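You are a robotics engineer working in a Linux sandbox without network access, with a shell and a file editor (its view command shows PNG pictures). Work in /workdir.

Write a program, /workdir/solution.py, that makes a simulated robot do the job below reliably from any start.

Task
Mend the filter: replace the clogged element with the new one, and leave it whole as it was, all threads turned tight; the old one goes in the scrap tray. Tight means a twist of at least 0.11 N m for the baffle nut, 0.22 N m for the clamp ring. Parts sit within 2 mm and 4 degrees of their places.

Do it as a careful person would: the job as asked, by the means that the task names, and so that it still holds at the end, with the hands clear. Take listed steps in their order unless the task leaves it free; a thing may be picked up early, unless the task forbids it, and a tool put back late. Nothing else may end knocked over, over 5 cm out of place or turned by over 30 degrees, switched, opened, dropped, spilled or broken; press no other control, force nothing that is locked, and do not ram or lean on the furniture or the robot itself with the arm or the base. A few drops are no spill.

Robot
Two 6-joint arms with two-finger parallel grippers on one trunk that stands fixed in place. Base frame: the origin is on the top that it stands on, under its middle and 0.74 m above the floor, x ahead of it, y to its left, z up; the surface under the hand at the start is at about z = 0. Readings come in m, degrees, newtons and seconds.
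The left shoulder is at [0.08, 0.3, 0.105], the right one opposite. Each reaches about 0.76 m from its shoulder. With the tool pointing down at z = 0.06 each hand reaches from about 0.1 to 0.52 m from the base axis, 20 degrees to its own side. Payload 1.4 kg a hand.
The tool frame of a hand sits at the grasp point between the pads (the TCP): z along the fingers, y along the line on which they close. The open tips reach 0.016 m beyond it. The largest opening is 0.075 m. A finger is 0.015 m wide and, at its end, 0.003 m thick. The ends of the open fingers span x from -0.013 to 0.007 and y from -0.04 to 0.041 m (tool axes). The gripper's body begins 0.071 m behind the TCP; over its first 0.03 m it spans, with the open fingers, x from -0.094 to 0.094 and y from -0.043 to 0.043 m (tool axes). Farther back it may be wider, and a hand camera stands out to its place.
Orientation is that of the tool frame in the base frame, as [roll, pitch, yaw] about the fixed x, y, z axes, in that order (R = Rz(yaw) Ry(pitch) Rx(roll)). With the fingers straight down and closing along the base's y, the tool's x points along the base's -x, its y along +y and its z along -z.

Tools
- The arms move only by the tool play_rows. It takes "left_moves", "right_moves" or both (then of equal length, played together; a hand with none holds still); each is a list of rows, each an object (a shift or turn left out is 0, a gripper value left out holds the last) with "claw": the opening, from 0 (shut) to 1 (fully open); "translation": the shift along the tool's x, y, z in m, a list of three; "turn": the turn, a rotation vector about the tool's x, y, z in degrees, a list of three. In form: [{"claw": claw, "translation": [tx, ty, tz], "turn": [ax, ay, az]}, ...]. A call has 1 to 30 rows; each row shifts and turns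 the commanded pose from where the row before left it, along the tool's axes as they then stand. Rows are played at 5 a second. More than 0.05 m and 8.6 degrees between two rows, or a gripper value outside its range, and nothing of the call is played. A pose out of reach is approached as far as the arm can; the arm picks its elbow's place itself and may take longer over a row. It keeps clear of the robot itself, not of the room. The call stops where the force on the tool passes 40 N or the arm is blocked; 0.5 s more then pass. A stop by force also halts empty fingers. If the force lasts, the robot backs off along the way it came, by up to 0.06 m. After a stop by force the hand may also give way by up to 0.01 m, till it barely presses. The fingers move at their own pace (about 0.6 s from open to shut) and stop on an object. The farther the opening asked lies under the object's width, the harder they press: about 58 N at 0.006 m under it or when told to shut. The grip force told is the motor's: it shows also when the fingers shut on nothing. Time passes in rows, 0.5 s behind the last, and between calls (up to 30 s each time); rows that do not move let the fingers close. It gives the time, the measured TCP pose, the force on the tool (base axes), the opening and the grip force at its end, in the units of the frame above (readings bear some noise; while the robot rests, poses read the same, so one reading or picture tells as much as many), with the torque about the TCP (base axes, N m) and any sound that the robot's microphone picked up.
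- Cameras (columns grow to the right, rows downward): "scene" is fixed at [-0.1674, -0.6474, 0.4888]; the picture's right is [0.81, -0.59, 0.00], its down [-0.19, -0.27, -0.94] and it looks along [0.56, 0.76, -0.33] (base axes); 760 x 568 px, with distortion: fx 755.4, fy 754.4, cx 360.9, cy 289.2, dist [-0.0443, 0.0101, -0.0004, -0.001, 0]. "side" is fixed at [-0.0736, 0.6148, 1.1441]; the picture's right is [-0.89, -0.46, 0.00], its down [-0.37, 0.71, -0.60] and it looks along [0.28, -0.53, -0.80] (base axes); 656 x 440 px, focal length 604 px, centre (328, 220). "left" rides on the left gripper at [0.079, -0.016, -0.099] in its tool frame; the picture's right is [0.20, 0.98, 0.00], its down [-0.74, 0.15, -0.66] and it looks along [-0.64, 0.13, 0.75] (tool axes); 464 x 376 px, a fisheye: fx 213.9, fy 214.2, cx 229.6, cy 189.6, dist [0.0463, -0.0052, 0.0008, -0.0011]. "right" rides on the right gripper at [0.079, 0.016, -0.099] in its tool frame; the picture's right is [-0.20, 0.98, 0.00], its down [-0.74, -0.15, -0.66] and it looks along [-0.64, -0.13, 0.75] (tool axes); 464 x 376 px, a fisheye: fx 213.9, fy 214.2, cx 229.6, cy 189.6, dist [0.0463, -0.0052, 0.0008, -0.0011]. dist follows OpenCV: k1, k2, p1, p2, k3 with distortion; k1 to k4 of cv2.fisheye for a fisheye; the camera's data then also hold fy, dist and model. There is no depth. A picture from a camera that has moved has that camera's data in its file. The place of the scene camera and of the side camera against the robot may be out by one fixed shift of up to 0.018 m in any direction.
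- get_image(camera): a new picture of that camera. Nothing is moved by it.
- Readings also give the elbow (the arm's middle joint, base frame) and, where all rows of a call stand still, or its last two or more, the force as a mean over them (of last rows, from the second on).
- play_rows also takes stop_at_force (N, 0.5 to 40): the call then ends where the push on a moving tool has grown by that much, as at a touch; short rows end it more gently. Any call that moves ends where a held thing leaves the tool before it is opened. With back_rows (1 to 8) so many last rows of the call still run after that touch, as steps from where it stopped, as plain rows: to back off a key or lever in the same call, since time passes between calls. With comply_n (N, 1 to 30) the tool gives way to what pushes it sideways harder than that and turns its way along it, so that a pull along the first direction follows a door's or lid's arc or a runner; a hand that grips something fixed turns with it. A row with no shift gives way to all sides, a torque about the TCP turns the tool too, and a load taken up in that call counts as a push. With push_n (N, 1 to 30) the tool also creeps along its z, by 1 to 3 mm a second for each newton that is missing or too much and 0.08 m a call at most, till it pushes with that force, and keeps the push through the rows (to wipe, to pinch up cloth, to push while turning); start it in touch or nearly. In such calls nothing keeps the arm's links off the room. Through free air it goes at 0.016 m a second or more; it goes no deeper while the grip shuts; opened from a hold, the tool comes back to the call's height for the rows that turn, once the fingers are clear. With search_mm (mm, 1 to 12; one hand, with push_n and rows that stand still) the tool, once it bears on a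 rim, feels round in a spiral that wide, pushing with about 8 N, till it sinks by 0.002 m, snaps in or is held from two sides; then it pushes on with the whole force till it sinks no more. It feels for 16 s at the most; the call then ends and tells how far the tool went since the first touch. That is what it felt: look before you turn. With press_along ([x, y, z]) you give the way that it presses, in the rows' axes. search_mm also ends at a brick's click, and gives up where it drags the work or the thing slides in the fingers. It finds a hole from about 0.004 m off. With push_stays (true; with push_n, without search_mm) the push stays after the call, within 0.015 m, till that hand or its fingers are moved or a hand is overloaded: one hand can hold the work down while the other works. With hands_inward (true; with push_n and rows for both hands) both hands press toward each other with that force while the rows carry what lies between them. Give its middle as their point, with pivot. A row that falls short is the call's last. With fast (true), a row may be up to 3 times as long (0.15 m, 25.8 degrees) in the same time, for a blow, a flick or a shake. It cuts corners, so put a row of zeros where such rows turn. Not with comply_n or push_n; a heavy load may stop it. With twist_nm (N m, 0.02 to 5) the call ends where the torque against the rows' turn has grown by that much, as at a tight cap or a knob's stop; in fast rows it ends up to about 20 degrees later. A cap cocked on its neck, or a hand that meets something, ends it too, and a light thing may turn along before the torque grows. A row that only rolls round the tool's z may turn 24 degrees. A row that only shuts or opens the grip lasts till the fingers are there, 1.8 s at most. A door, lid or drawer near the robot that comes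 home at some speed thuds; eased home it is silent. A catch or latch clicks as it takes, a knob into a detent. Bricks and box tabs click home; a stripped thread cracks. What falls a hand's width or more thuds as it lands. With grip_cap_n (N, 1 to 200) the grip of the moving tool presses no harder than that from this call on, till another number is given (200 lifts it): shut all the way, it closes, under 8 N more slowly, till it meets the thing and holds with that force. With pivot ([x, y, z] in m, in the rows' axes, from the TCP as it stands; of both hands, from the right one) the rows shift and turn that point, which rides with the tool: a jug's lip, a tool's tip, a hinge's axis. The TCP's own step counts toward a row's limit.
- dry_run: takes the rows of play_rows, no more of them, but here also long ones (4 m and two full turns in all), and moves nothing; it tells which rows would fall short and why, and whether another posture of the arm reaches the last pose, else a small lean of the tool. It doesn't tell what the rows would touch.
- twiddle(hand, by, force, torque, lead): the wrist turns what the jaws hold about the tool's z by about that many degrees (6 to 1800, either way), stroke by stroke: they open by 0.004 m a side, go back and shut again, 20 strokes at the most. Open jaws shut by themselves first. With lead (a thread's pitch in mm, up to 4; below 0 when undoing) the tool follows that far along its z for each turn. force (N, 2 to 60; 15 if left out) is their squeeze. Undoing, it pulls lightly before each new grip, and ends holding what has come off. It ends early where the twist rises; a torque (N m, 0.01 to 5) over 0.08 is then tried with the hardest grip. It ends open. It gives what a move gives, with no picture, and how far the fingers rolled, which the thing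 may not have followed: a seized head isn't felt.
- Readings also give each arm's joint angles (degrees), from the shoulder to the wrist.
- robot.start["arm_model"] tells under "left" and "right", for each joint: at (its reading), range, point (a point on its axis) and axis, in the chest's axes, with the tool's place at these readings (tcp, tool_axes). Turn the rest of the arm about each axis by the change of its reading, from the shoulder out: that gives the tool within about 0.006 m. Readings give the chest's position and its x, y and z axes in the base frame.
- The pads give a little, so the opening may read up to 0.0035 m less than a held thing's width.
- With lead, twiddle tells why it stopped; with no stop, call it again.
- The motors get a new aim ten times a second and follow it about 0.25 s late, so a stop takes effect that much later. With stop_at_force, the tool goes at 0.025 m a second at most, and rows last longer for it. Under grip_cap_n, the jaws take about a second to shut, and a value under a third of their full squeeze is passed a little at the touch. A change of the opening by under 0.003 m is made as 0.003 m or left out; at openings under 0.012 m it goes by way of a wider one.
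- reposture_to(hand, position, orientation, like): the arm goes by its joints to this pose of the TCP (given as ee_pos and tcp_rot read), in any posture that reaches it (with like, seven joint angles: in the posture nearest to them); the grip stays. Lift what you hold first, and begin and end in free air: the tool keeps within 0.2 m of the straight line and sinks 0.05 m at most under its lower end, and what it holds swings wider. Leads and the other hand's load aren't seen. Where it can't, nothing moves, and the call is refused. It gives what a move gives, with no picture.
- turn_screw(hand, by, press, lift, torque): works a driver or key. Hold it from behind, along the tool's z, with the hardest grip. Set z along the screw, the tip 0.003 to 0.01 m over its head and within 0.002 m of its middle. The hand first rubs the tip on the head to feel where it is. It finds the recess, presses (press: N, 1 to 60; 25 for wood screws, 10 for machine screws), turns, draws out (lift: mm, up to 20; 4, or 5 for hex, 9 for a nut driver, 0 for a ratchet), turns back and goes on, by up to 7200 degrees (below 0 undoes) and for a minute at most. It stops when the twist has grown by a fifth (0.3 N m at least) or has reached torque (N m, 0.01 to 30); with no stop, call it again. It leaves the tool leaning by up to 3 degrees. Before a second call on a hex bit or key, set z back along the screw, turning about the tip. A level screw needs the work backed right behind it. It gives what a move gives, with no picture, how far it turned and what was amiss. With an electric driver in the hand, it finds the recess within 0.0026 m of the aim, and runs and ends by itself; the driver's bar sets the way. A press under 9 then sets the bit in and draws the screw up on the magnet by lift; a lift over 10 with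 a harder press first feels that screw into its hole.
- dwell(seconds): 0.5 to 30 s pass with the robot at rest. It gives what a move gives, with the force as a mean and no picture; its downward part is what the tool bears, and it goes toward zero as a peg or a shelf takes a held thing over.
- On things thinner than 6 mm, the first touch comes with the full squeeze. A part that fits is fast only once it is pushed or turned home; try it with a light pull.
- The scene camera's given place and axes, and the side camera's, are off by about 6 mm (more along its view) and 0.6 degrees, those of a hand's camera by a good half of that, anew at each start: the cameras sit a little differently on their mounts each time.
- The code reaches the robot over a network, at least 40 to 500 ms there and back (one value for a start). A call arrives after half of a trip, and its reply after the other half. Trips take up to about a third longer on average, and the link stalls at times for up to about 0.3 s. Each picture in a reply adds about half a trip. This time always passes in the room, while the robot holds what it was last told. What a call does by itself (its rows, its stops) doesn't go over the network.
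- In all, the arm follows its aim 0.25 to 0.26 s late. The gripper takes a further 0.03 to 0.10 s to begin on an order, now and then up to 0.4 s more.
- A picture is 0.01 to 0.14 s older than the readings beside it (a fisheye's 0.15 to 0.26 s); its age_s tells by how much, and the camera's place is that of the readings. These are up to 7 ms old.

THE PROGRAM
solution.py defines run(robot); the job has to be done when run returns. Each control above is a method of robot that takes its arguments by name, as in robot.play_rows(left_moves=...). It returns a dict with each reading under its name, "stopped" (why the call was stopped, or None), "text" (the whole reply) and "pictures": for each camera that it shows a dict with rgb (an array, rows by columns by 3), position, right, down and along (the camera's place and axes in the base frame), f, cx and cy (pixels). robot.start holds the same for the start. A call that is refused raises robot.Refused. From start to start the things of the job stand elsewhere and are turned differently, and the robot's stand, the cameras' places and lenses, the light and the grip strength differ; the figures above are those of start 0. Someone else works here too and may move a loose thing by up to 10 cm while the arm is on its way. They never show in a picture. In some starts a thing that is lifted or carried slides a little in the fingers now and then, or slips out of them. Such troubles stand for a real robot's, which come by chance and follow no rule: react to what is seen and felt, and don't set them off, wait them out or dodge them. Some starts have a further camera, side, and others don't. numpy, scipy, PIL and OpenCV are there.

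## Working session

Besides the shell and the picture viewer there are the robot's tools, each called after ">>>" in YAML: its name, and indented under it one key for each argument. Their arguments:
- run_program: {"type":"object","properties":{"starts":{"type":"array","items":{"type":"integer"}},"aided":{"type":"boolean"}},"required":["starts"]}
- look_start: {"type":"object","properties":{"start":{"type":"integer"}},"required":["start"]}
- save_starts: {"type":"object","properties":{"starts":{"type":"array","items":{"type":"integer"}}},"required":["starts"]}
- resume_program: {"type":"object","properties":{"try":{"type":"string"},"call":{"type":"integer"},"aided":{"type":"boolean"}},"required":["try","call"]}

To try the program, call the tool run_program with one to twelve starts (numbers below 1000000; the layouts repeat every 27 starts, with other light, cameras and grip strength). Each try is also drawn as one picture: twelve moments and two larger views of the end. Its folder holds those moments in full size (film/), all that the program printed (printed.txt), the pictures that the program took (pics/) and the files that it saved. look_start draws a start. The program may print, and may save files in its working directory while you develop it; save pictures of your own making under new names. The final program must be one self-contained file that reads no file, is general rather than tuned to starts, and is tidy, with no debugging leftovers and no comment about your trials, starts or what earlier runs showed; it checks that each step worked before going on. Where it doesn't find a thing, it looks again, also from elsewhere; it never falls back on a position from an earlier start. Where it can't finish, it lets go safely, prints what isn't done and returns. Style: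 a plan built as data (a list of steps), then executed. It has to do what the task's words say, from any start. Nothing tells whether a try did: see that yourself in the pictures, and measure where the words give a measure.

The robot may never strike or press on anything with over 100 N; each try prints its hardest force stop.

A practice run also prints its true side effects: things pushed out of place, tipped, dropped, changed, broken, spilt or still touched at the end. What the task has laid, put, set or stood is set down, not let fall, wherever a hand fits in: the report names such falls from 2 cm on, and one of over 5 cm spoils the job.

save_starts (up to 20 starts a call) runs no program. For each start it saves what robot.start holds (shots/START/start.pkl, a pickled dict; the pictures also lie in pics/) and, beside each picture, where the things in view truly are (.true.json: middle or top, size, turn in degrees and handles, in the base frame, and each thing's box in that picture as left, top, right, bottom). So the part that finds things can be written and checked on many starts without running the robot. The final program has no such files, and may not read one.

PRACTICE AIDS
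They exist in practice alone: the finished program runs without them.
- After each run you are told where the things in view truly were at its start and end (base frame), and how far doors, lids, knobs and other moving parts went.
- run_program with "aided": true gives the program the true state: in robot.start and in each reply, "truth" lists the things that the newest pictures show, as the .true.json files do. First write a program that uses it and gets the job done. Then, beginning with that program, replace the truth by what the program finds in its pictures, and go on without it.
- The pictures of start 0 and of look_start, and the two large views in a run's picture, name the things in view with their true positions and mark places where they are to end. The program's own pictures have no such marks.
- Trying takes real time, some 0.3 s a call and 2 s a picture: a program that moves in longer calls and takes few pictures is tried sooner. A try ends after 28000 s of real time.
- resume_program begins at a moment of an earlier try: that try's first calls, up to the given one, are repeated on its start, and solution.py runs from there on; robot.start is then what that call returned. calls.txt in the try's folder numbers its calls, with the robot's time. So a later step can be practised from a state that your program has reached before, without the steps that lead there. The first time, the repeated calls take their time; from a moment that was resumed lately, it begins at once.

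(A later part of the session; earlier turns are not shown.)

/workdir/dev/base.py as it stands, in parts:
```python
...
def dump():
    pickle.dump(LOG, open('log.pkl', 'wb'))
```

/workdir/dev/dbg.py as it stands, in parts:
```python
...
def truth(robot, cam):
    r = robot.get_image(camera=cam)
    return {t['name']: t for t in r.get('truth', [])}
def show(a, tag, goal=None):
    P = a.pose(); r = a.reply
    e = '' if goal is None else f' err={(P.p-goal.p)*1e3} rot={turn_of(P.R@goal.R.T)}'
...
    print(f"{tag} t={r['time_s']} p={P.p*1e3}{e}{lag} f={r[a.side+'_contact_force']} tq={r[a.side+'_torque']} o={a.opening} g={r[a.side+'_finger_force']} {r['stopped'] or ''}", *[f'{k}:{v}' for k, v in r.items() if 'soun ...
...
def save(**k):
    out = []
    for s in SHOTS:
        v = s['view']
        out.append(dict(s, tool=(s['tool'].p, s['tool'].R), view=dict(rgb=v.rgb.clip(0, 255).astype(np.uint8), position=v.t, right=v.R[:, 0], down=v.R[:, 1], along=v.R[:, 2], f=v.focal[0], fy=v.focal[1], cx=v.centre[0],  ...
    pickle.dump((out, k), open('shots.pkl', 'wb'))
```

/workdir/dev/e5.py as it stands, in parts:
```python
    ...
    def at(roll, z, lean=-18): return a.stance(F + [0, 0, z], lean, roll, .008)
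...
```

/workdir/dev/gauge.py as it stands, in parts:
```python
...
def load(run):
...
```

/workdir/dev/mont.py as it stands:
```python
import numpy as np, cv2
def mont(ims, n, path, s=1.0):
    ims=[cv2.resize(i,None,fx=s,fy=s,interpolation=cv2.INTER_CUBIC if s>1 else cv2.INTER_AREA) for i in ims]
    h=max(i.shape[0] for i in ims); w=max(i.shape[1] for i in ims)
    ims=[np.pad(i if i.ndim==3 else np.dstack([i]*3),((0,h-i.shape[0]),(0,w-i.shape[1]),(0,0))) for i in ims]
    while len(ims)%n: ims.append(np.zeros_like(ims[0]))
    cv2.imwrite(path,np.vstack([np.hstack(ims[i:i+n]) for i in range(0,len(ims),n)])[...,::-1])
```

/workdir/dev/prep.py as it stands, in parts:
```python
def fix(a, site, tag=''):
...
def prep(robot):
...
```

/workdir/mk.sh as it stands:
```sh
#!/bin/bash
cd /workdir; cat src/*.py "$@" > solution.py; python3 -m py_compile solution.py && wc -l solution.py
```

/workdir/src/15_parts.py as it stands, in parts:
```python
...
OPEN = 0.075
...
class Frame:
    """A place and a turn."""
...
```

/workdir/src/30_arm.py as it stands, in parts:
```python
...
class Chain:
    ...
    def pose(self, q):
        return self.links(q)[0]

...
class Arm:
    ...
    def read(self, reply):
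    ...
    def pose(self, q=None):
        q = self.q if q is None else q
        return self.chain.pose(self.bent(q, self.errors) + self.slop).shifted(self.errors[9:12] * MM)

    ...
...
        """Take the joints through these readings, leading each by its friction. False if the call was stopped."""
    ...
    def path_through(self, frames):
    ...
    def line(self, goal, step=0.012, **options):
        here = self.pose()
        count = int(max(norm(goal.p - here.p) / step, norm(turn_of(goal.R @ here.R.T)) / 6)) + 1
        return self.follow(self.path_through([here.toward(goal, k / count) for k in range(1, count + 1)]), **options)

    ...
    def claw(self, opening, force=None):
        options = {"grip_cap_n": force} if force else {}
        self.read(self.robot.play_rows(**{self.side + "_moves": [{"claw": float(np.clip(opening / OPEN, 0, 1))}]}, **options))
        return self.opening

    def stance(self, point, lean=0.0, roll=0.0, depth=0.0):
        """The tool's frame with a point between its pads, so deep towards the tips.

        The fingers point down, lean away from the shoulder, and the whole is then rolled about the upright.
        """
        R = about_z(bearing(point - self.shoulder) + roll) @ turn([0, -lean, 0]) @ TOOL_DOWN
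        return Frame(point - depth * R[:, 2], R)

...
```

```bash
cd /workdir; cat src/30_arm.py dev/dbg.py dev/prep.py dev/e5.py
```

```text
JOINTS = [0, 1, 3, 4, 5, 6]
FRICTION = np.array([0.45, 1.1, 0.9, 0.88, 0.95, 0.92])
DROOP = np.array([0.0, -0.4, -0.15, 0.0, 0.0, 0.1])
SAG = np.array([0.0, 0.11, 0.22, 0.45, 0.0, 0.0])
BACKLASH = np.array([0.1, 0.03, 0.03, 0.05, 0.1, 0.15])
SLOP = np.array([0.07, 0.05, 0.05, 0.13, 0.13, 0.15])
# The arm's errors: joint zeros (6), sag of the three pitch joints (3), base shift (3), camera mount (6), backlash (6).
ERROR_SPREAD = np.r_[4, 1.5, 1.5, 3, 3, 3, 0.05, 0.08, 0.2, 15, 15, 1.0, 5, 5, 5, 1.5, 1.5, 1.5, [0.08] * 6]


class Trouble(Exception):
    """A step can't go on."""


class Chain:
    """The arm as its motors read it."""

    def __init__(self, start, side):
        model, chest = start["arm_model"][side], np.array(start["chest position"])
        self.home = np.array(model["at"])[JOINTS]
        self.range = np.array(model["range"])[JOINTS]
        self.points = np.array(model["point"])[JOINTS] + chest
        self.axes = unit(np.array(model["axis"])[JOINTS])
        self.tool = Frame(np.array(model["tcp"]) + chest, Rotation.from_matrix(np.array(model["tool_axes"]).T).as_matrix())

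    def links(self, q):
        R, t, axes, points = np.eye(3), np.zeros(3), [], []
        for axis, point, angle in zip(self.axes, self.points, q - self.home):
            axes.append(R @ axis)
            points.append(R @ point + t)
            R = R @ turn(axis * angle)
            t = points[-1] - R @ point
        return Frame(t, R) @ self.tool, np.array(axes), np.array(points)

    def pose(self, q):
        return self.links(q)[0]

    def solve(self, frame, seed):
        q = np.array(seed, float)
        for _ in range(30):
            tool, axes, points = self.links(q)
            miss = np.r_[frame.p - tool.p, np.radians(turn_of(frame.R @ tool.R.T))]
            if norm(miss) < 2e-5:
                return q
            slope = np.vstack([np.cross(axes, tool.p - points).T, axes.T])
            step = np.degrees(np.linalg.solve(slope.T @ slope + 1e-6 * np.eye(6), slope.T @ miss))
            q += step / max(1, np.abs(step).max() / 25)
        return None

    def allows(self, q, margin):
        return q is not None and bool(np.all(q > self.range[:, 0] + margin) and np.all(q < self.range[:, 1] - margin))

    def weight(self, q):
        """Gravity's rough torque on each joint."""
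        tool, axes, points = self.links(q)
        masses = np.array([0, 1.2, 1.0, 0.5, 0, 0.9])
        middles = np.array([points[0], points[1:3].mean(0), points[2:4].mean(0), points[4], points[4],
                            tool.place([-0.04, 0, -0.12])])
        mass, moment = np.cumsum(masses[::-1])[::-1], np.cumsum((masses[:, None] * middles)[::-1], 0)[::-1]
        return (np.cross(moment - mass[:, None] * points, -9.8 * UP) * axes).sum(1)


class Arm:
    """One arm, calibrated by its camera. All frames that it takes and gives are true ones."""

    def __init__(self, robot, side):
        self.robot, self.side = robot, side
        self.chain = Chain(robot.start, side)
        self.shoulder = self.chain.points[0] * [1, 1, 0]
        self.inward = -np.sign(self.shoulder[1])
        self.errors, self.slop = np.zeros(len(ERROR_SPREAD)), np.zeros(6)
        self.band, self.droop = FRICTION.copy(), DROOP.copy()
        self.fixes, self.finger_fixes = [], []
        self.motors, self.flank = self.chain.home, np.zeros(6)
        self.command, self.held = None, None
        self.read(robot.start)
        first = View(robot.start["pictures"][side])
        self.built_mount = self.chain.pose(self.motors).inverse() @ Frame(first.t, first.R)
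        self.note_fingers(first)

    def read(self, reply):
        self.reply = reply
        told = Frame(reply[self.side + "_ee_pos"],
                     Rotation.from_euler("xyz", reply[self.side + "_tcp_rot"], degrees=True).as_matrix())
        angles = np.array(reply[self.side + "_joint angles"])[JOINTS]
        exact = self.chain.solve(told, angles)
        self.track(angles if exact is None else exact)
        self.opening = reply[self.side + "_opening"]
        return reply

    def track(self, motors):
        """Follow which flank of its gear each joint lies on (-1 to 1)."""
        self.flank = np.clip(self.flank + (motors - self.motors) / 0.15, -1, 1)
        self.motors = motors

    @property
    def backlash(self):
        return BACKLASH + self.errors[18:]

    @property
    def q(self):
        return self.motors - self.backlash * self.flank

    # Calibration

    def bent(self, q, errors, weight=None):
        weight = self.chain.weight(q) if weight is None else weight
        return q + errors[:6] + (SAG + np.r_[0, errors[6:9], 0, 0]) * weight

    def pose(self, q=None):
        q = self.q if q is None else q
        return self.chain.pose(self.bent(q, self.errors) + self.slop).shifted(self.errors[9:12] * MM)

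    def mount(self, errors=None):
        return nudged(self.built_mount, (self.errors if errors is None else errors)[12:18])

    def joints(self, frame, seed=None):
        """The readings at which the tool truly has this frame, or None."""
        seed = self.q if seed is None else seed
        true = self.chain.solve(frame.shifted(-self.errors[9:12] * MM), self.bent(seed, self.errors))
        if true is None:
            return None
        q = true - self.errors[:6]
        for _ in range(2):
            q = q + true - self.slop - self.bent(q, self.errors)
        return q

    def note_fingers(self, view):
        stood = Frame(view.t, view.R)
        view.stand(self.built_mount)
        fix = fit_fingers(view, self.opening)
        view.stand(stood)
        if fix:
            self.finger_fixes.append(fix)
            self.calibrate()

    def camera_slope(self, q):
        """How the camera is nudged by a degree at each joint."""
        tool, axes, points = self.chain.links(self.bent(q, self.errors))
        return np.vstack([np.cross(axes, tool.place(self.mount().p) - points).T * np.radians(1) / MM, 4 * axes.T])

    def note_fix(self, camera, information):
        """Take a measured camera frame into the arm's model; what it leaves is the gears' present slop."""
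        slope = self.camera_slope(self.q) * SLOP
        own = np.linalg.inv(4 * information + 1e-4 * np.eye(6)) + 0.15 ** 2 * np.eye(6)
        trust = np.linalg.inv(own + slope @ slope.T)
        self.fixes.append((self.motors, self.flank, self.chain.weight(self.q), camera, np.linalg.cholesky(trust).T))
        self.slop = np.zeros(6)
        self.calibrate()
        self.slop = SLOP * (slope.T @ trust @ gap(camera, self.pose() @ self.mount()))

    def calibrate(self):
        def residual(errors):
            mount = self.mount(errors)
            parts = [errors / ERROR_SPREAD]
            for camera, information in self.finger_fixes:
                parts.append(np.linalg.cholesky(information + 1e-6 * np.eye(6)).T @ gap(camera, mount))
            for motors, flank, weight, camera, root in self.fixes:
                q = motors - (BACKLASH + errors[18:]) * flank
                tool = self.chain.pose(self.bent(q, errors, weight)).shifted(errors[9:12] * MM)
                parts.append(root @ gap(camera, tool @ mount))
            return np.concatenate(parts)

        for _ in range(3 if len(self.fixes) < 6 else 1):
            error, slope = jacobian(residual, self.errors, 1e-3)
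            self.errors = self.errors - np.linalg.lstsq(slope, error, rcond=None)[0]

    def hand_solids(self):
        tool = self.pose()
        solids = fingers(FINGER_BULK, self.opening) + [PALM]
        return [tool.place(solid) for solid in solids]

    def look(self):
        self.read(self.robot.dwell(seconds=0.5))
        view = View(self.robot.get_image(camera=self.side)["pictures"][self.side])
        view.stand(self.pose() @ self.mount())
        return view

    # Motion

    def relax(self):
        """Aim the motors at where the arm is, so that the aim is known and nothing is strained."""
        self.command = self.motors + self.droop
        aim = self.chain.pose(self.command)
        self.read(self.robot.reposture_to(
            hand=self.side, position=aim.p.tolist(), like=np.insert(self.command, 2, 0).tolist(),
            orientation=Rotation.from_matrix(aim.R).as_euler("xyz", degrees=True).tolist()))

    def rows(self, commands):
        rows, last = [], self.command
        for command in commands:
            before, after = self.chain.pose(last), self.chain.pose(command)
            count = int(max(norm(after.p - before.p) / 0.045, norm(turn_of(after.R @ before.R.T)) / 8.3)) + 1
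            for k in range(1, count + 1):
                after = self.chain.pose(last + (command - last) * k / count)
                step = before.inverse() @ after
                rows.append(({"translation": step.p.tolist(), "turn": turn_of(step.R).tolist()}, last + (command - last) * k / count))
                before = after
            last = command
        return rows

    def follow(self, path, learn=True, lead=1.0, **options):
        """Take the joints through these readings, leading each by its friction. False if the call was stopped."""
        if self.command is None:
            self.relax()
        commands, command, at, way, turned = [], self.command, self.q, np.zeros(6), self.motors
        for q in path:
            moves = np.abs(q - at) > 0.08
            turned = np.where(moves & (np.sign(q - at) == -way), at + way * self.backlash, turned)
            way = np.where(moves, np.sign(q - at), way)
            command = np.where(moves, q + way * (lead * self.band + self.backlash) + self.droop, command)
            command = np.clip(command, self.chain.range[:, 0] + 0.8, self.chain.range[:, 1] - 0.8)
            at = np.where(moves, q, at)
            commands.append(command)
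        start, flank, rows = self.motors, self.flank, self.rows(commands)
        for k in range(0, len(rows), 30):
            reply = self.read(self.robot.play_rows(**{self.side + "_moves": [row for row, _ in rows[k:k + 30]]}, **options))
            self.command = rows[k:k + 30][-1][1]
            if reply["stopped"] or "out of reach" in reply["text"]:
                self.command = None
                return False
        self.flank = np.clip(np.clip(flank + (turned - start) / 0.15, -1, 1) + (self.motors - turned) / 0.15, -1, 1)
        if learn:
            surprise = np.clip(self.command - self.motors - way * self.band - self.droop, -0.8, 0.8)
            surprise *= way * (self.motors - turned) > 0.5
            self.droop += 0.2 * surprise
            self.band = np.clip(self.band + 0.12 * way * surprise, 0.6 * FRICTION, 1.6 * FRICTION)
        return True

    def path_through(self, frames):
        path, q = [], self.q
        for frame in frames:
            q = self.joints(frame, q)
            if not self.chain.allows(q, 0.5):
                raise Trouble("a pose is out of the %s arm's reach" % self.side)
            path.append(q)
        return path

    def line(self, goal, step=0.012, **options):
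        here = self.pose()
        count = int(max(norm(goal.p - here.p) / step, norm(turn_of(goal.R @ here.R.T)) / 6)) + 1
        return self.follow(self.path_through([here.toward(goal, k / count) for k in range(1, count + 1)]), **options)

    def swing(self, goal):
        """Go to these readings joint by joint."""
        count = int(np.abs((goal - self.q) / [4, 4, 4, 5, 5, 6]).max()) + 1
        return self.follow([self.q + (goal - self.q) * k / count for k in range(1, count + 1)])

    def settle(self, goal, within=0.6 * MM, tries=5):
        """Trim till the tool rests on the goal. Returns what is left."""
        for _ in range(tries):
            if norm(self.pose().p - goal.p) < within and norm(turn_of(self.pose().R @ goal.R.T)) < 1:
                break
            self.line(goal)
        return norm(self.pose().p - goal.p)

    def claw(self, opening, force=None):
        options = {"grip_cap_n": force} if force else {}
        self.read(self.robot.play_rows(**{self.side + "_moves": [{"claw": float(np.clip(opening / OPEN, 0, 1))}]}, **options))
        return self.opening

    def stance(self, point, lean=0.0, roll=0.0, depth=0.0):
        """The tool's frame with a point between its pads, so deep towards the tips.

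        The fingers point down, lean away from the shoulder, and the whole is then rolled about the upright.
        """
        R = about_z(bearing(point - self.shoulder) + roll) @ turn([0, -lean, 0]) @ TOOL_DOWN
        return Frame(point - depth * R[:, 2], R)

    def around(self, radius, heading, z):
        return self.shoulder + about_z(heading) @ [radius, 0, z]


import pickle
np.set_printoptions(linewidth=200, precision=2, suppress=True)
SHOTS = []
def truth(robot, cam):
    r = robot.get_image(camera=cam)
    return {t['name']: t for t in r.get('truth', [])}
def show(a, tag, goal=None):
    P = a.pose(); r = a.reply
    e = '' if goal is None else f' err={(P.p-goal.p)*1e3} rot={turn_of(P.R@goal.R.T)}'
    lag = '' if a.command is None else f' lag={a.command-a.motors}'
    print(f"{tag} t={r['time_s']} p={P.p*1e3}{e}{lag} f={r[a.side+'_contact_force']} tq={r[a.side+'_torque']} o={a.opening} g={r[a.side+'_finger_force']} {r['stopped'] or ''}", *[f'{k}:{v}' for k, v in r.items() if 'sound' in k or 'hear' in k])
def keep(a, view, tag):
    SHOTS.append(dict(tag=tag, side=a.side, view=view, tool=a.pose(), q=a.q, opening=a.opening))
def save(**k):
    out = []
    for s in SHOTS:
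        v = s['view']
        out.append(dict(s, tool=(s['tool'].p, s['tool'].R), view=dict(rgb=v.rgb.clip(0, 255).astype(np.uint8), position=v.t, right=v.R[:, 0], down=v.R[:, 1], along=v.R[:, 2], f=v.focal[0], fy=v.focal[1], cx=v.centre[0], cy=v.centre[1], dist=v.k)))
    pickle.dump((out, k), open('shots.pkl', 'wb'))
def fix(a, site, tag=''):
    v = a.look(); before = a.pose()
    if len(a.fixes) < 2:
        seen = search_plate(v, site.p, bearing(site.R[:, 0]) + np.arange(-9, 9.1, 3))
        if seen is not None: v.stand(site @ seen.inverse() @ Frame(v.t, v.R))
    r = fit_plate(v, site, a.hand_solids(), (9, 5, 2.5, 2) if len(a.fixes) < 4 else (4, 2.5, 2))
    if r:
        a.note_fix(*r); v.stand(a.pose() @ a.mount())
        0 and print('fix', tag, 'moved', (a.pose().p - before.p) * 1e3, turn_of(a.pose().R @ before.R.T), 'slop', a.slop, 'left', gap(r[0], Frame(v.t, v.R)))
    else: print('no fix', tag)
    keep(a, v, tag)
    return v
def prep(robot):
    T = {t['name']: t for t in robot.start['truth']}
    F = np.array(T['clamp ring']['centre']) * [1, 1, 0]; site = Frame(F)
    a = Arm(robot, 'right' if F[1] <= 0 else 'left')
    az = bearing(F - a.shoulder); r = norm(F - a.shoulder)
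    def go(rad, h, z, lean, roll=0): a.swing(a.joints(a.stance(a.around(rad, h, z), lean, roll)))
    go(.24, 0, .19, 10); go(.25, az, .2, 12); fix(a, site); a.note_fingers(a.look())
    go(.28, az - 18 * a.inward, .19, 12, 25 * a.inward); fix(a, site)
    go(r, az, .18, 16, 0); fix(a, site)
    go(r, az, .18, 16, 70); fix(a, site)
    go(r, az, .18, 16, -70); fix(a, site)
    go(r, az, .17, 12, 0)
    a.line(a.stance(F + [0, 0, .122], 1)); fix(a, site)
    return a, site

def tr(a, names):
    T = truth(a.robot, a.side)
    print('    truth', [(n[:6], (np.array(T[n]['centre'])*1e3).tolist(), T[n]['yaw'], T[n]['tilt']) for n in names if n in T])
def run(robot):
    a, site = prep(robot); F = site.p
    lo, hi = sorted([-50 * a.inward, -125 * a.inward])
    def at(roll, z, lean=-18): return a.stance(F + [0, 0, z], lean, roll, .008)
    a.line(at(lo, .105, 0)); fix(a, site)
    a.line(at(lo, .08)); fix(a, site, 'above')
    z = .060
    for zz in (.07, .064, z):
        g = at(lo, zz); a.line(g, step=.004); show(a, 'down', g)
    fix(a, site, 'ring')
    for k in range(12):
        a.claw(0, 30); show(a, 'grip', at(lo, z))
        rolls = np.linspace(lo, hi, 13)[1:]
        for part in np.split(rolls, 4 if k == 0 else 1):
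            ok = a.follow(a.path_through([at(r, z + .002 * (r - lo) / 360) for r in part]), learn=False); show(a, 'turn', at(part[-1], z))
        z += .002 * (hi - lo) / 360
        if k in (0, 5, 11): fix(a, site, 'turned')
        a.claw(OPEN)
        tr(a, ['clamp ring', 'filter bowl'])
        a.follow(a.path_through([at(r, z) for r in rolls[::-1]] + [at(lo, z)]))
    print(a.errors, a.band, a.droop)
    save(F=F)
```

```bash
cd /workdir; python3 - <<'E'
import re
s=open('dev/e5.py').read()
s=s.replace("""    a.line(at(lo, .105, 0)); fix(a, site)
    a.line(at(lo, .08)); fix(a, site, 'above')""","""    a.line(at(-90 * a.inward, .105, 0)); fix(a, site)
    a.line(at(-90 * a.inward, .09)); a.line(at(lo, .08)); fix(a, site, 'above')""")
open('dev/e5.py','w').write(s)
E
./mk.sh dev/dbg.py dev/prep.py dev/e5.py
```

```text
671 solution.py
```

View /workdir/start0/pics/000_scene.png

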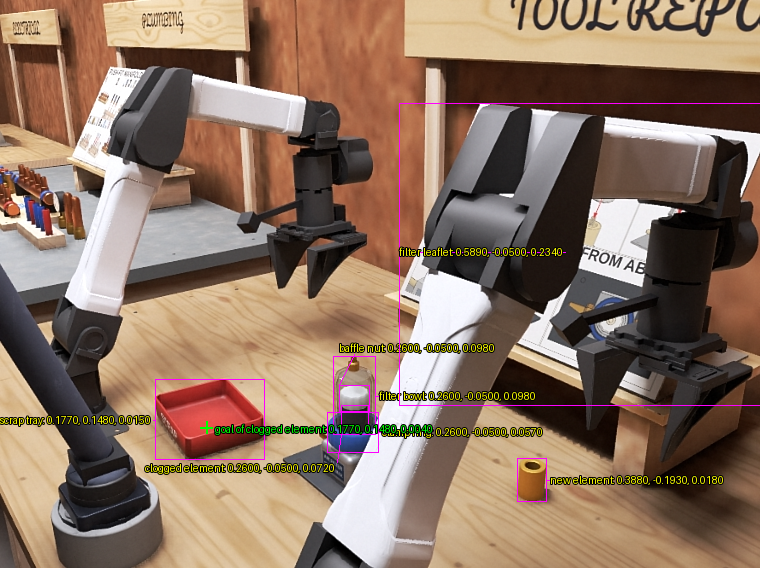

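>>> run_program:
  starts: [0]
  aided: true

```text
start 0: the program ran to its end; ended at 165 s after 104 calls; force stops 0; side effects: none; picture: runs/009_start0/film.png
truly, at the start (base frame, m): new element middle [0.388, -0.193, 0.018], turned 177.0 degrees; filter bowl middle [0.26, -0.05, 0.098], turned -90.0 degrees; baffle nut middle [0.26, -0.05, 0.098], turned -90.0 degrees; clamp ring middle [0.26, -0.05, 0.057], turned -90.0 degrees; clogged element middle [0.26, -0.05, 0.072], turned -90.0 degrees; scrap top [0.177, 0.148, 0.004], turned -95.0 degrees; scrap tray middle [0.177, 0.148, 0.015], turned -95.0 degrees; filter leaflet middle [0.589, -0.05, 0.234], turned -90.0 degrees
truly, at the end (base frame, m): new element middle [0.388, -0.193, 0.018], turned 177.0 degrees; filter bowl middle [0.26, -0.05, 0.098], turned -93.0 degrees; baffle nut middle [0.26, -0.05, 0.098], turned -90.0 degrees; clamp ring middle [0.26, -0.05, 0.062], turned 98.0 degrees; clogged element middle [0.26, -0.05, 0.072], turned -90.0 degrees; scrap top [0.177, 0.148, 0.004], turned -95.0 degrees; scrap tray middle [0.177, 0.148, 0.015], turned -95.0 degrees; filter leaflet middle [0.589, -0.05, 0.234], turned -90.0 degrees
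6 -1.15] lag=[ 0.15 -1.22  0.86 -0.9   0.77  0.88] f=[1.2, -0.2, 1.4] tq=[-0.03, 0.01, 0.04] o=0.0582 g=28.4 
turn t=121.4 p=[261.36 -50.04  70.12] err=[-1.11 -0.1  -0.41] rot=[-0.24 -0.05 -0.67] lag=[ 0.38  1.05 -1.56  1.03  1.   -1.3 ] f=[-2.3, -2.0, -0.1] tq=[0.06, 0.1, -0.05] o=0.0582 g=28.7 
    truth [('clamp ', [260.0, -50.0, 60.0], 156.0, 0), ('filter', [260.0, -51.0, 98.0], -92.0, 0)]
grip t=127.9 p=[261.17 -51.96  70.53] err=[ 0.47  0.41 -0.41] rot=[-0.18 -0.03 -1.25] lag=[ 0.18 -1.12  0.77 -0.94  0.71  0.89] f=[1.6, -0.3, 1.1] tq=[0.05, 0.04, 0.0] o=0.0579 g=28.4 
turn t=131.1 p=[261.85 -50.02  70.54] err=[-0.62 -0.08 -0.4 ] rot=[-0.33  0.04 -0.74] lag=[ 0.41  0.89 -1.35  0.85  0.95 -1.31] f=[-2.0, -1.8, -0.3] tq=[0.16, 0.03, -0.05] o=0.0579 g=28.0 
    truth [('clamp ', [260.0, -50.0, 61.0], -128.0, 0), ('filter', [260.0, -51.0, 98.0], -92.0, 0)]
grip t=137.2 p=[261.34 -51.37  70.56] err=[ 0.64  1.   -0.8 ] rot=[-0.29  0.29 -1.24] lag=[ 0.14 -1.33  0.96 -1.13  0.75  0.85] f=[2.3, 0.2, 1.1] tq=[0.04, 0.11, 0.07] o=0.0579 g=28.5 
turn t=140.4 p=[261.61 -50.    70.48] err=[-0.86 -0.06 -0.88] rot=[-0.15  0.13 -1.02] lag=[ 0.51  1.01 -1.68  1.13  1.19 -1.43] f=[-2.2, -0.3, 1.0] tq=[-0.01, 0.12, -0.04] o=0.0579 g=28.5 
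    truth [('clamp ', [260.0, -50.0, 61.0], -53.0, 0), ('filter', [260.0, -51.0, 98.0], -92.0, 0)]
grip t=146.5 p=[261.14 -51.96  69.69] err=[ 0.44  0.41 -2.08] rot=[-0.12  0.06 -1.25] lag=[ 0.2  -1.13  0.42 -0.54  0.76  0.92] f=[1.7, 0.0, 0.7] tq=[0.03, 0.03, 0.05] o=0.0582 g=28.3 
turn t=149.8 p=[261.64 -49.73  70.19] err=[-0.83  0.21 -1.59] rot=[-0.24 -0.07 -0.88] lag=[ 0.35  1.   -1.75  1.3   0.95 -1.48] f=[-2.0, -1.3, -0.6] tq=[0.04, 0.05, -0.06] o=0.0582 g=28.2 
    truth [('clamp ', [260.0, -50.0, 62.0], 23.0, 0), ('filter', [260.0, -51.0, 98.0], -92.0, 0)]
grip t=156.1 p=[261.07 -51.57  72.15] err=[ 0.37  0.8  -0.04] rot=[-0.13  0.04 -1.36] lag=[ 0.07 -0.91  0.68 -0.95  0.68  0.69] f=[1.4, 0.2, 0.2] tq=[0.02, 0.0, 0.0] o=0.0579 g=28.6 
turn t=159.4 p=[261.31 -50.31  72.05] err=[-1.17 -0.36 -0.14] rot=[-0.16  0.02 -1.22] lag=[ 0.48  1.31 -1.89  1.18  1.14 -1.63] f=[-1.4, -0.9, -0.7] tq=[0.06, 0.11, 0.0] o=0.0579 g=28.8 
    truth [('clamp ', [260.0, -50.0, 62.0], 98.0, 0), ('filter', [260.0, -50.0, 98.0], -93.0, 0)]
[ 0.84  1.13 -1.52  3.67  2.85 -1.56 -0.14  0.04  0.24 15.06  0.87 -1.64  1.55  0.35  2.4   0.    0.44 -0.28  0.09  0.07 -0.02 -0.05 -0.04 -0.04] [0.4  1.01 0.97 1.   1.09 1.47] [-0.05 -0.19 -0.08 -0.31 -0.14  0.97]
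```

```bash
cd /workdir; cut -c1-210 runs/009_start0/printed.txt | head -30
```

```text
down t=44.3 p=[260.62 -52.15  76.24] err=[-0.07  0.22 -1.37] rot=[0.11 0.06 0.21] lag=[ 0.31  0.64  0.95 -0.78 -1.14 -0.87] f=[0.2, 0.4, 1.0] tq=[-0.01, 0.02, -0.03] o=0.075 g=0.1 
down t=45.4 p=[261.98 -51.62  71.17] err=[ 1.28  0.75 -0.44] rot=[ 0.04  0.29 -0.77] lag=[ 0.33  0.55  1.14 -0.83  1.13  1.07] f=[0.3, -1.1, 1.2] tq=[0.03, 0.04, 0.02] o=0.075 g=0.0 
down t=46.4 p=[261.09 -52.28  67.81] err=[0.39 0.09 0.2 ] rot=[ 0.03 -0.2   0.04] lag=[ 0.25  0.55  1.07 -0.82  0.79 -1.07] f=[-0.5, -0.2, 1.3] tq=[-0.01, 0.06, -0.02] o=0.075 g=0.1 
grip t=49.4 p=[260.82 -52.76  66.25] err=[ 0.12 -0.39 -1.36] rot=[-0.06 -0.11  0.55] lag=[ 0.24  0.48  0.93 -0.68  0.84 -0.59] f=[0.5, -1.1, 3.4] tq=[-0.2, 0.42, 0.06] o=0.0579 g=27.6 
turn t=50.6 p=[261.81 -53.25  65.54] err=[ 0.39 -1.23 -2.07] rot=[-0.72 -0.31 -0.61] lag=[-0.58  0.92 -1.4   1.11 -2.02 -1.88] f=[-1.5, -0.8, -1.2] tq=[-0.13, -0.1, -0.07] o=0.0579 g=28.1 
turn t=51.9 p=[261.2  -52.51  65.56] err=[-0.79 -1.06 -2.05] rot=[-0.41  0.59 -0.05] lag=[ 0.46  0.31 -1.05  0.57  0.89 -1.06] f=[-2.5, -0.9, -2.5] tq=[0.08, -0.07, -0.05] o=0.0579 g=27.8 
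turn t=53.1 p=[261.35 -51.73  65.35] err=[-1.01 -0.99 -2.26] rot=[-0.46  0.46 -0.69] lag=[ 0.47  0.61 -1.52  0.98  0.92 -1.71] f=[-2.2, -1.8, -2.5] tq=[-0.04, 0.12, -0.07] o=0.0579 g=27.6 
turn t=54.4 p=[261.32 -50.75  65.41] err=[-1.16 -0.81 -2.2 ] rot=[-0.38  0.23 -0.69] lag=[ 0.43  0.78 -1.73  1.22  0.9  -1.75] f=[-2.5, -1.5, -0.7] tq=[-0.13, 0.14, -0.05] o=0.0579 g=27.3 
    truth [('clamp ', [260.0, -50.0, 57.0], -14.0, 0), ('filter', [260.0, -50.0, 98.0], -90.0, 0)]
grip t=61.8 p=[261.45 -52.4   67.7 ] err=[ 0.75 -0.03 -0.32] rot=[ 0.05  0.06 -0.76] lag=[ 0.43 -1.26  0.85 -0.6   0.87  0.86] f=[1.0, -0.8, 1.1] tq=[0.08, 0.24, 0.07] o=0.0579 g=28.4 
turn t=64.8 p=[262.73 -50.05  67.38] err=[ 0.26 -0.1  -0.64] rot=[ 0.06 -0.14 -0.55] lag=[ 0.54  0.99 -1.5   1.28  0.96 -1.47] f=[-1.7, -2.2, 0.6] tq=[-0.02, 0.02, -0.07] o=0.0579 g=28.3 
    truth [('clamp ', [260.0, -50.0, 58.0], 60.0, 0), ('filter', [259.0, -50.0, 98.0], -91.0, 0)]
grip t=70.9 p=[261.64 -52.32  67.24] err=[ 0.95  0.05 -1.21] rot=[-0.14  0.26 -1.15] lag=[ 0.41 -1.39  0.81 -0.73  0.83  0.65] f=[2.8, -0.1, 1.0] tq=[0.03, 0.17, 0.08] o=0.0582 g=28.2 
turn t=73.9 p=[262.67 -50.05  67.17] err=[ 0.2  -0.11 -1.27] rot=[-0.23 -0.05 -0.45] lag=[ 0.47  0.7  -1.26  1.03  0.81 -1.36] f=[-2.2, -2.6, 0.4] tq=[-0.01, 0.07, -0.07] o=0.0582 g=28.3 
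    truth [('clamp ', [260.0, -50.0, 58.0], 136.0, 0), ('filter', [259.0, -50.0, 98.0], -91.0, 0)]
grip t=80.0 p=[261.56 -52.02  68.53] err=[ 0.86  0.35 -0.33] rot=[-0.14  0.27 -1.05] lag=[ 0.38 -1.47  1.16 -1.15  0.84  0.9 ] f=[1.3, 0.0, 2.5] tq=[-0.13, 0.24, 0.07] o=0.0579 g=28.6 
turn t=83.0 p=[262.32 -49.94  68.15] err=[-0.15  0.   -0.71] rot=[-0.41  0.15 -0.29] lag=[ 0.38  0.48 -0.88  0.57  0.79 -1.17] f=[-2.4, -1.1, 0.0] tq=[0.04, 0.05, -0.07] o=0.0579 g=28.3 
    truth [('clamp ', [260.0, -50.0, 59.0], -148.0, 0), ('filter', [259.0, -50.0, 98.0], -91.0, 0)]
grip t=89.2 p=[261.3  -51.36  68.37] err=[ 0.61  1.02 -0.91] rot=[-0.12  0.15 -1.19] lag=[ 0.17 -1.41  0.98 -0.9   0.74  0.66] f=[1.7, 0.6, 1.3] tq=[-0.13, 0.2, 0.05] o=0.0582 g=28.2 
turn t=92.3 p=[261.44 -49.86  68.11] err=[-1.03  0.08 -1.16] rot=[-0.32  0.05 -0.22] lag=[ 0.24  0.7  -1.27  0.88  0.82 -1.13] f=[-1.6, -2.9, -0.3] tq=[0.19, 0.07, -0.07] o=0.0582 g=28.6 
    truth [('clamp ', [260.0, -50.0, 59.0], -73.0, 0), ('filter', [259.0, -50.0, 98.0], -91.0, 0)]
grip t=98.5 p=[261.59 -51.72  68.94] err=[ 0.89  0.65 -0.76] rot=[-0.03  0.17 -1.4 ] lag=[ 0.25 -1.32  0.91 -0.87  0.83  0.64] f=[2.1, -0.1, 0.9] tq=[-0.02, 0.2, 0.08] o=0.0582 g=27.0 
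turn t=101.8 p=[261.91 -50.02  69.02] err=[-0.56 -0.08 -0.67] rot=[-0.32  0.25 -0.43] lag=[ 0.4   0.59 -1.08  0.64  0.97 -1.1 ] f=[-2.2, -2.4, 0.2] tq=[0.17, 0.14, -0.05] o=0.0582 g=27.5 
    truth [('clamp ', [260.0, -50.0, 60.0], 4.0, 0), ('filter', [259.0, -50.0, 98.0], -91.0, 0)]
grip t=109.3 p=[261.33 -51.84  69.08] err=[ 0.63  0.53 -1.03] rot=[-0.02  0.09 -1.26] lag=[ 0.25 -1.23  0.73 -0.77  0.82  0.82] f=[1.8, 0.5, -0.3] tq=[0.03, 0.27, 0.07] o=0.0576 g=29.1 
turn t=112.5 p=[261.26 -50.14  69.12] err=[-1.21 -0.2  -0.99] rot=[-0.14 -0.04 -0.51] lag=[ 0.35  1.04 -1.7   1.19  1.   -1.2 ] f=[-2.6, -2.8, 0.2] tq=[0.27, -0.06, -0.08] o=0.0576 g=29.0 
    truth [('clamp ', [260.0, -50.0, 60.0], 80.0, 0), ('filter', [259.0, -50.0, 98.0], -91.0, 0)]
grip t=118.4 p=[261.15 -51.57  69.99] err=[ 0.45  0.8  -0.53] rot=[-0.12  0.06 -1.15] lag=[ 0.15 -1.22  0.86 -0.9   0.77  0.88] f=[1.2, -0.2, 1.4] tq=[-0.03, 0.01, 0.04] o=0.0582 g=28.4 
turn t=121.4 p=[261.36 -50.04  70.12] err=[-1.11 -0.1  -0.41] rot=[-0.24 -0.05 -0.67] lag=[ 0.38  1.05 -1.56  1.03  1.   -1.3 ] f=[-2.3, -2.0, -0.1] tq=[0.06, 0.1, -0.05] o=0.0582 g=28.7 
    truth [('clamp ', [260.0, -50.0, 60.0], 156.0, 0), ('filter', [260.0, -51.0, 98.0], -92.0, 0)]
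```

View /workdir/runs/009_start0/film.png

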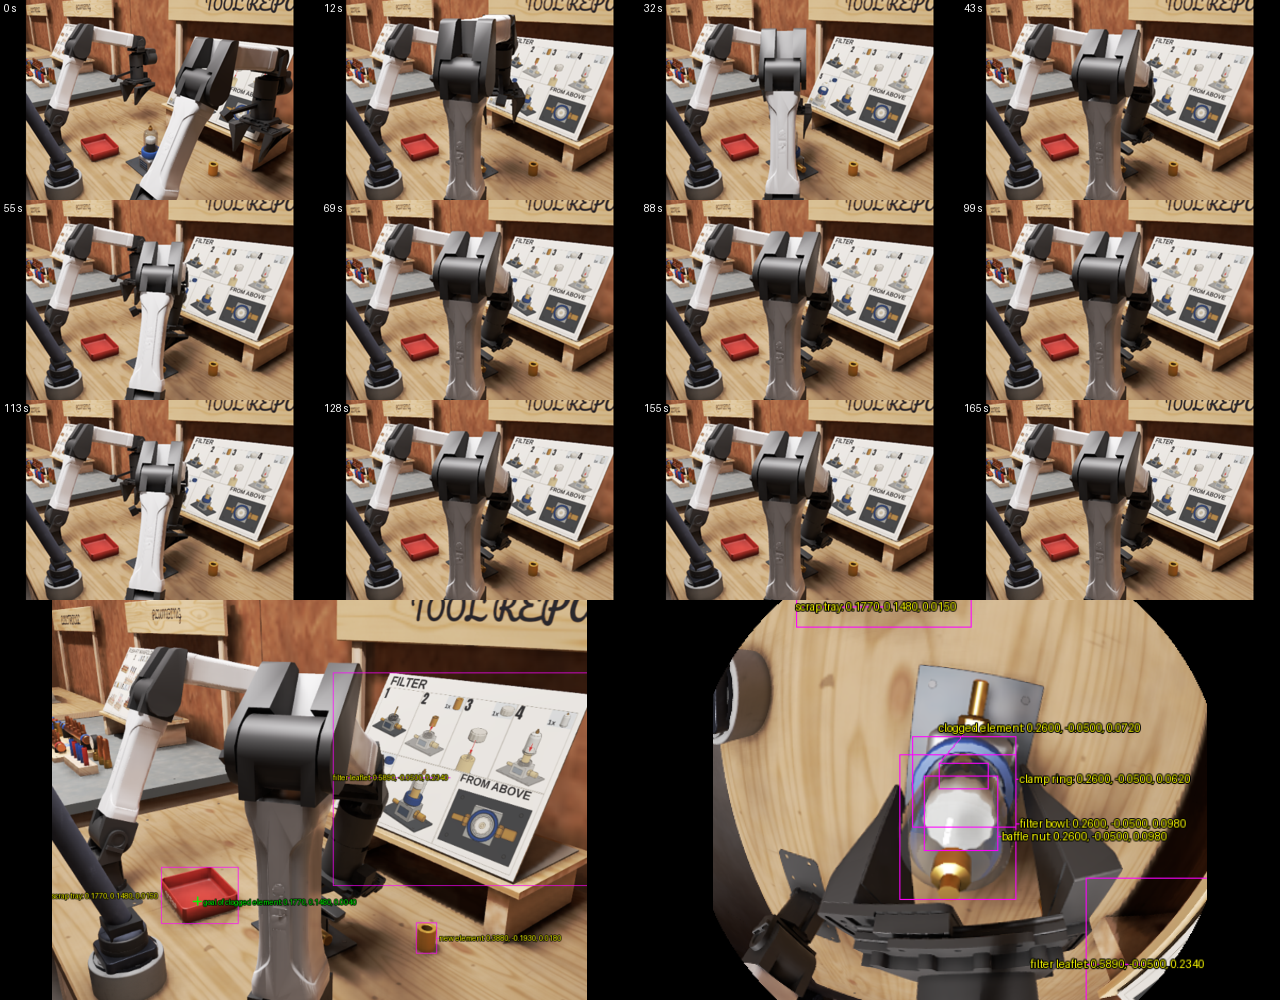

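```bash
cd /workdir; head -12 runs/009_start0/calls.txt | cut -c1-200; tail -4 runs/009_start0/calls.txt | cut -c1-200; ls runs/009_start0
```

```text
1 1.0 s reposture_to
2 3.2 s play_rows
3 6.5 s play_rows
4 7.6 s dwell
5 7.7 s get_image
6 8.9 s dwell
7 9.1 s get_image
8 10.9 s play_rows
9 12.1 s dwell
10 12.2 s get_image
11 14.0 s play_rows
12 15.1 s dwell
101 160.6 s get_image
102 161.8 s play_rows
103 161.9 s get_image
104 165.4 s play_rows
calls.txt
film
film.png
pics
printed.txt
shots.pkl
solution.py
```

```bash
cd /workdir; cat >> dev/dbg.py <<'E'
class Counted:
    def __init__(self, robot, n=0): self._r, self.n, self.start = robot, n, robot.start
    def __getattr__(self, k):
        if k == 'Refused': return self._r.Refused
        f = getattr(self._r, k)
        def g(**kw):
            self.n += 1
            return f(**kw)
        return g
import io, sys, types
class _P(pickle.Pickler):
    def persistent_id(self, o):
        if isinstance(o, Counted): return 'robot'
        if isinstance(o, type) and globals().get(o.__name__) is o and o.__module__ == Frame.__module__: return 'cls:' + o.__name__
        if isinstance(o, dict) and 'pictures' in o and 'text' in o: return ('reply', {k: v for k, v in o.items() if k != 'pictures'})
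def ckpt(robot, name, state):
    b = io.BytesIO(); _P(b).dump((robot.n, state)); open(f'ck_{name}.pkl', 'wb').write(b.getvalue())
    print('CKPT', name, robot.n)
def restore(robot, path):
    robot = Counted(robot)
    class U(pickle.Unpickler):
        def persistent_load(self, i):
            if isinstance(i, tuple): return i[1]
            return robot if i == 'robot' else globals()[i[4:]]
    robot.n, state = U(open(path, 'rb')).load()
    return robot, state
E
cat > dev/e6.py <<'E'
def tr(a, names):
    T = truth(a.robot, a.side)
    print('    truth', [(n[:6], (np.array(T[n]['centre'])*1e3).tolist(), T[n]['yaw'], T[n]['tilt']) for n in names if n in T])
def run(robot):
    robot = Counted(robot)
    a, site = prep(robot); F = site.p
    ckpt(robot, 'prep', (a, site))
    lo, hi = sorted([-50 * a.inward, -125 * a.inward])
    def at(roll, z, lean=-18): return a.stance(F + [0, 0, z], lean, roll, .008)
    a.line(at(-90 * a.inward, .105, 0)); fix(a, site)
    a.line(at(-90 * a.inward, .09)); a.line(at(lo, .08)); fix(a, site, 'above')
    z = .060
    a.line(at(lo, z), step=.004)
    fix(a, site, 'ring')
    for k in range(30):
        a.claw(0, 30)
        rolls = np.linspace(lo, hi, 13)[1:]
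        if k == 0:
            for r in lo + np.arange(1, 12):
                a.follow(a.path_through([at(r, z)]), learn=False); show(a, 'crack', at(r, z))
            rolls = rolls[2:]
        a.follow(a.path_through([at(r, z + .002 * (r - lo) / 360) for r in rolls]), learn=False)
        z += .002 * (hi - lo) / 360
        if k >= 11:
            z0 = a.pose().p[2]
            a.line(at(hi, z + .008), learn=False); show(a, 'pull', at(hi, z)); rise = a.pose().p[2] - z0
            tr(a, ['clamp ring', 'filter bowl'])
            a.line(at(hi, z), learn=False)
            print(k, 'rise', rise)
            if rise > .005: break
        a.claw(OPEN)
        a.follow(a.path_through([at(r, z) for r in rolls[::-1]] + [at(lo, z)]))
    a.claw(OPEN); tr(a, ['clamp ring', 'filter bowl']); fix(a, site, 'off')
    a.line(at(hi, .1)); fix(a, site, 'up')
    a.line(a.stance(F + [0, 0, .12], 3, 0)); fix(a, site, 'up')
    ckpt(robot, 'ringoff', (a, site))
    save(F=F)
E
./mk.sh dev/dbg.py dev/prep.py dev/e6.py
```

```text
712 solution.py
```

>>> run_program:
  starts: [0]
  aided: true

```text
start 0: the program ran to its end; ended at 204 s after 124 calls; force stops 0; side effects: none; picture: runs/010_start0/film.png
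truly, at the start (base frame, m): new element middle [0.388, -0.193, 0.018], turned 177.0 degrees; filter bowl middle [0.26, -0.05, 0.098], turned -90.0 degrees; baffle nut middle [0.26, -0.05, 0.098], turned -90.0 degrees; clamp ring middle [0.26, -0.05, 0.057], turned -90.0 degrees; clogged element middle [0.26, -0.05, 0.072], turned -90.0 degrees; scrap top [0.177, 0.148, 0.004], turned -95.0 degrees; scrap tray middle [0.177, 0.148, 0.015], turned -95.0 degrees; filter leaflet middle [0.589, -0.05, 0.234], turned -90.0 degrees
truly, at the end (base frame, m): new element middle [0.388, -0.193, 0.018], turned 177.0 degrees; filter bowl middle [0.26, -0.05, 0.098], turned -118.0 degrees; baffle nut middle [0.26, -0.05, 0.098], turned -90.0 degrees; clamp ring middle [0.26, -0.05, 0.063], turned -58.0 degrees; clogged element middle [0.26, -0.05, 0.072], turned -90.0 degrees; scrap top [0.177, 0.148, 0.004], turned -95.0 degrees; scrap tray middle [0.177, 0.148, 0.015], turned -95.0 degrees; filter leaflet middle [0.589, -0.05, 0.234], turned -90.0 degrees
52.76  65.  ] err=[-0.68 -0.47 -2.61] rot=[-0.42  0.45 -0.4 ] lag=[-0.39  0.58 -1.46  0.86 -1.37 -1.48] f=[-1.7, 0.4, -2.1] tq=[-0.15, 0.07, -0.09] o=0.0579 g=28.4 
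crack t=53.5 p=[260.22 -52.78  64.94] err=[-0.76 -0.51 -2.67] rot=[-0.49  0.51 -0.37] lag=[-0.4   0.53 -1.4   0.77 -1.39 -1.46] f=[-2.2, 0.0, -2.0] tq=[-0.08, -0.03, -0.06] o=0.0582 g=28.5 
crack t=54.4 p=[260.22 -52.77  65.07] err=[-0.8  -0.52 -2.54] rot=[-0.44  0.45 -1.  ] lag=[-0.44  0.43 -1.75  1.05 -1.43 -2.16] f=[-1.5, 1.1, -2.9] tq=[-0.09, 0.33, -0.09] o=0.0582 g=28.1 
crack t=55.3 p=[260.18 -52.79  64.95] err=[-0.88 -0.56 -2.66] rot=[-0.5   0.53 -0.67] lag=[-0.42  0.66 -1.55  0.85 -1.4  -1.79] f=[-2.0, 0.0, -2.6] tq=[0.01, 0.15, -0.05] o=0.0579 g=28.3 
crack t=56.1 p=[260.14 -52.92  64.75] err=[-0.96 -0.7  -2.86] rot=[-0.47  0.48  0.1 ] lag=[-0.36  0.4  -1.32  0.69 -1.36 -0.93] f=[-2.5, -0.4, -2.9] tq=[-0.09, -0.01, -0.06] o=0.0579 g=28.9 
crack t=56.9 p=[260.16 -52.9   65.1 ] err=[-0.97 -0.7  -2.51] rot=[-0.5   0.48 -0.72] lag=[-0.44  0.32 -1.62  0.88 -1.49 -1.83] f=[-1.0, 1.8, -3.9] tq=[-0.17, 0.21, -0.05] o=0.0579 g=28.3 
pull t=160.8 p=[260.39 -51.17  71.48] err=[-2.08 -1.23 -1.12] rot=[-0.67 -0.15  0.2 ] lag=[ 0.27 -1.32 -3.17  2.5   0.34 -0.81] f=[-1.8, -1.1, -5.6] tq=[0.21, 0.14, -0.1] o=0.0582 g=27.4 
    truth [('clamp ', [260.0, -50.0, 62.0], 96.0, 0), ('filter', [260.0, -50.0, 98.0], -89.0, 0)]
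11 rise 0.0015676496924997563
pull t=172.1 p=[260.05 -50.93  71.71] err=[-2.42 -0.99 -1.31] rot=[-0.64  0.29 -0.11] lag=[-0.5  -1.66 -3.09  2.34 -1.71 -0.85] f=[-6.7, -1.4, -8.9] tq=[0.02, 0.02, -0.04] o=0.0576 g=27.6 
    truth [('clamp ', [260.0, -50.0, 63.0], 171.0, 0), ('filter', [260.0, -50.0, 98.0], -89.0, 0)]
12 rise 0.0014037389264094646
pull t=183.3 p=[259.89 -51.57  71.22] err=[-2.58 -1.63 -2.22] rot=[-0.53  0.26 -0.29] lag=[-0.4  -1.26 -3.62  2.8  -1.58 -0.96] f=[-5.8, -0.3, -9.5] tq=[-0.04, 0.08, -0.05] o=0.0582 g=28.1 
    truth [('clamp ', [260.0, -50.0, 63.0], -113.0, 0), ('filter', [260.0, -50.0, 98.0], -89.0, 0)]
13 rise 0.0006533765104182326
pull t=194.2 p=[262.17 -50.93  82.25] err=[-0.31 -0.99  8.39] rot=[-0.25 -0.19 -0.12] lag=[-0.3   1.2  -1.53  0.81  0.66 -0.69] f=[-2.6, -1.5, -0.3] tq=[0.04, 0.03, -0.03] o=0.0579 g=27.4 
    truth [('clamp ', [262.0, -49.0, 74.0], -37.0, 0), ('filter', [261.0, -50.0, 98.0], -88.0, 0)]
14 rise 0.006631951964627125
    truth [('clamp ', [260.0, -50.0, 63.0], -58.0, 0), ('filter', [260.0, -50.0, 98.0], -118.0, 0)]
CKPT ringoff 124
```

```bash
cd /workdir; cut -c1-210 runs/010_start0/printed.txt | head -8; ls runs/010_start0 runs/010_start0/pics | head -60; cat > dev/shots.py <<'E'
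import pickle,sys,numpy as np
sys.path.insert(0,'/workdir/dev')
from mont import mont
S,k=pickle.load(open(sys.argv[1]+'/shots.pkl','rb'))
sel=eval('S['+sys.argv[2]+']') if len(sys.argv)>2 else S
print([s['tag'] for s in sel])
mont([s['view']['rgb'] for s in sel],int(sys.argv[3]) if len(sys.argv)>3 else 3,'/workdir/v/m.png',float(sys.argv[4]) if len(sys.argv)>4 else 1)
E
python3 dev/shots.py runs/010_start0 -4: 2 1.6
```

```text
CKPT prep 23
crack t=48.5 p=[260.58 -52.76  66.18] err=[-0.16 -0.4  -1.42] rot=[-0.12  0.27 -0.29] lag=[-0.26 -1.64 -1.44  0.91 -1.07 -1.24] f=[-0.7, 3.4, -8.1] tq=[0.0, 0.02, -0.1] o=0.0579 g=27.5 
crack t=49.4 p=[260.01 -52.83  65.04] err=[-0.77 -0.48 -2.57] rot=[-0.3   0.38 -0.22] lag=[-0.25  0.62 -1.52  0.94 -1.05 -1.26] f=[-1.8, -0.5, -2.1] tq=[0.07, 0.1, -0.06] o=0.0579 g=27.9 
crack t=50.2 p=[259.97 -52.66  64.99] err=[-0.85 -0.33 -2.62] rot=[-0.43  0.34  0.08] lag=[-0.43  0.47 -1.32  0.78 -1.41 -1.01] f=[-1.3, -1.8, -3.9] tq=[0.21, -0.1, -0.07] o=0.0579 g=27.8 
crack t=51.1 p=[259.95 -52.76  65.13] err=[-0.91 -0.44 -2.48] rot=[-0.39  0.3  -0.45] lag=[-0.47  0.34 -1.62  1.   -1.45 -1.6 ] f=[-0.7, 0.0, -4.0] tq=[0.05, 0.1, -0.09] o=0.0579 g=28.0 
crack t=51.9 p=[260.11 -52.77  64.97] err=[-0.79 -0.47 -2.64] rot=[-0.45  0.36 -0.42] lag=[-0.45  0.67 -1.53  0.93 -1.46 -1.55] f=[-1.6, 0.2, -2.2] tq=[-0.14, 0.07, -0.09] o=0.0579 g=28.0 
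crack t=52.7 p=[260.26 -52.76  65.  ] err=[-0.68 -0.47 -2.61] rot=[-0.42  0.45 -0.4 ] lag=[-0.39  0.58 -1.46  0.86 -1.37 -1.48] f=[-1.7, 0.4, -2.1] tq=[-0.15, 0.07, -0.09] o=0.0579 g=28.4 
crack t=53.5 p=[260.22 -52.78  64.94] err=[-0.76 -0.51 -2.67] rot=[-0.49  0.51 -0.37] lag=[-0.4   0.53 -1.4   0.77 -1.39 -1.46] f=[-2.2, 0.0, -2.0] tq=[-0.08, -0.03, -0.06] o=0.0582 g=28.5 
runs/010_start0:
calls.txt
ck_prep.pkl
ck_ringoff.pkl
film
film.png
pics
printed.txt
shots.pkl
solution.py

runs/010_start0/pics:
000_left.json
000_left.png
000_right.json
000_right.png
000_scene.json
000_scene.png
000_side.json
000_side.png
006_right.json
006_right.png
008_right.json
008_right.png
012_right.json
012_right.png
015_right.json
015_right.png
019_right.json
019_right.png
023_right.json
023_right.png
028_right.json
028_right.png
032_right.json
032_right.png
037_right.json
037_right.png
040_right.json
040_right.png
115_right.json
115_right.png
123_right.json
123_right.png
131_right.json
131_right.png
139_right.json
139_right.png
142_right.json
142_right.png
144_right.json
144_right.png
148_right.json
148_right.png
151_right.json
151_right.png
['ring', 'off', 'up', 'up']
```

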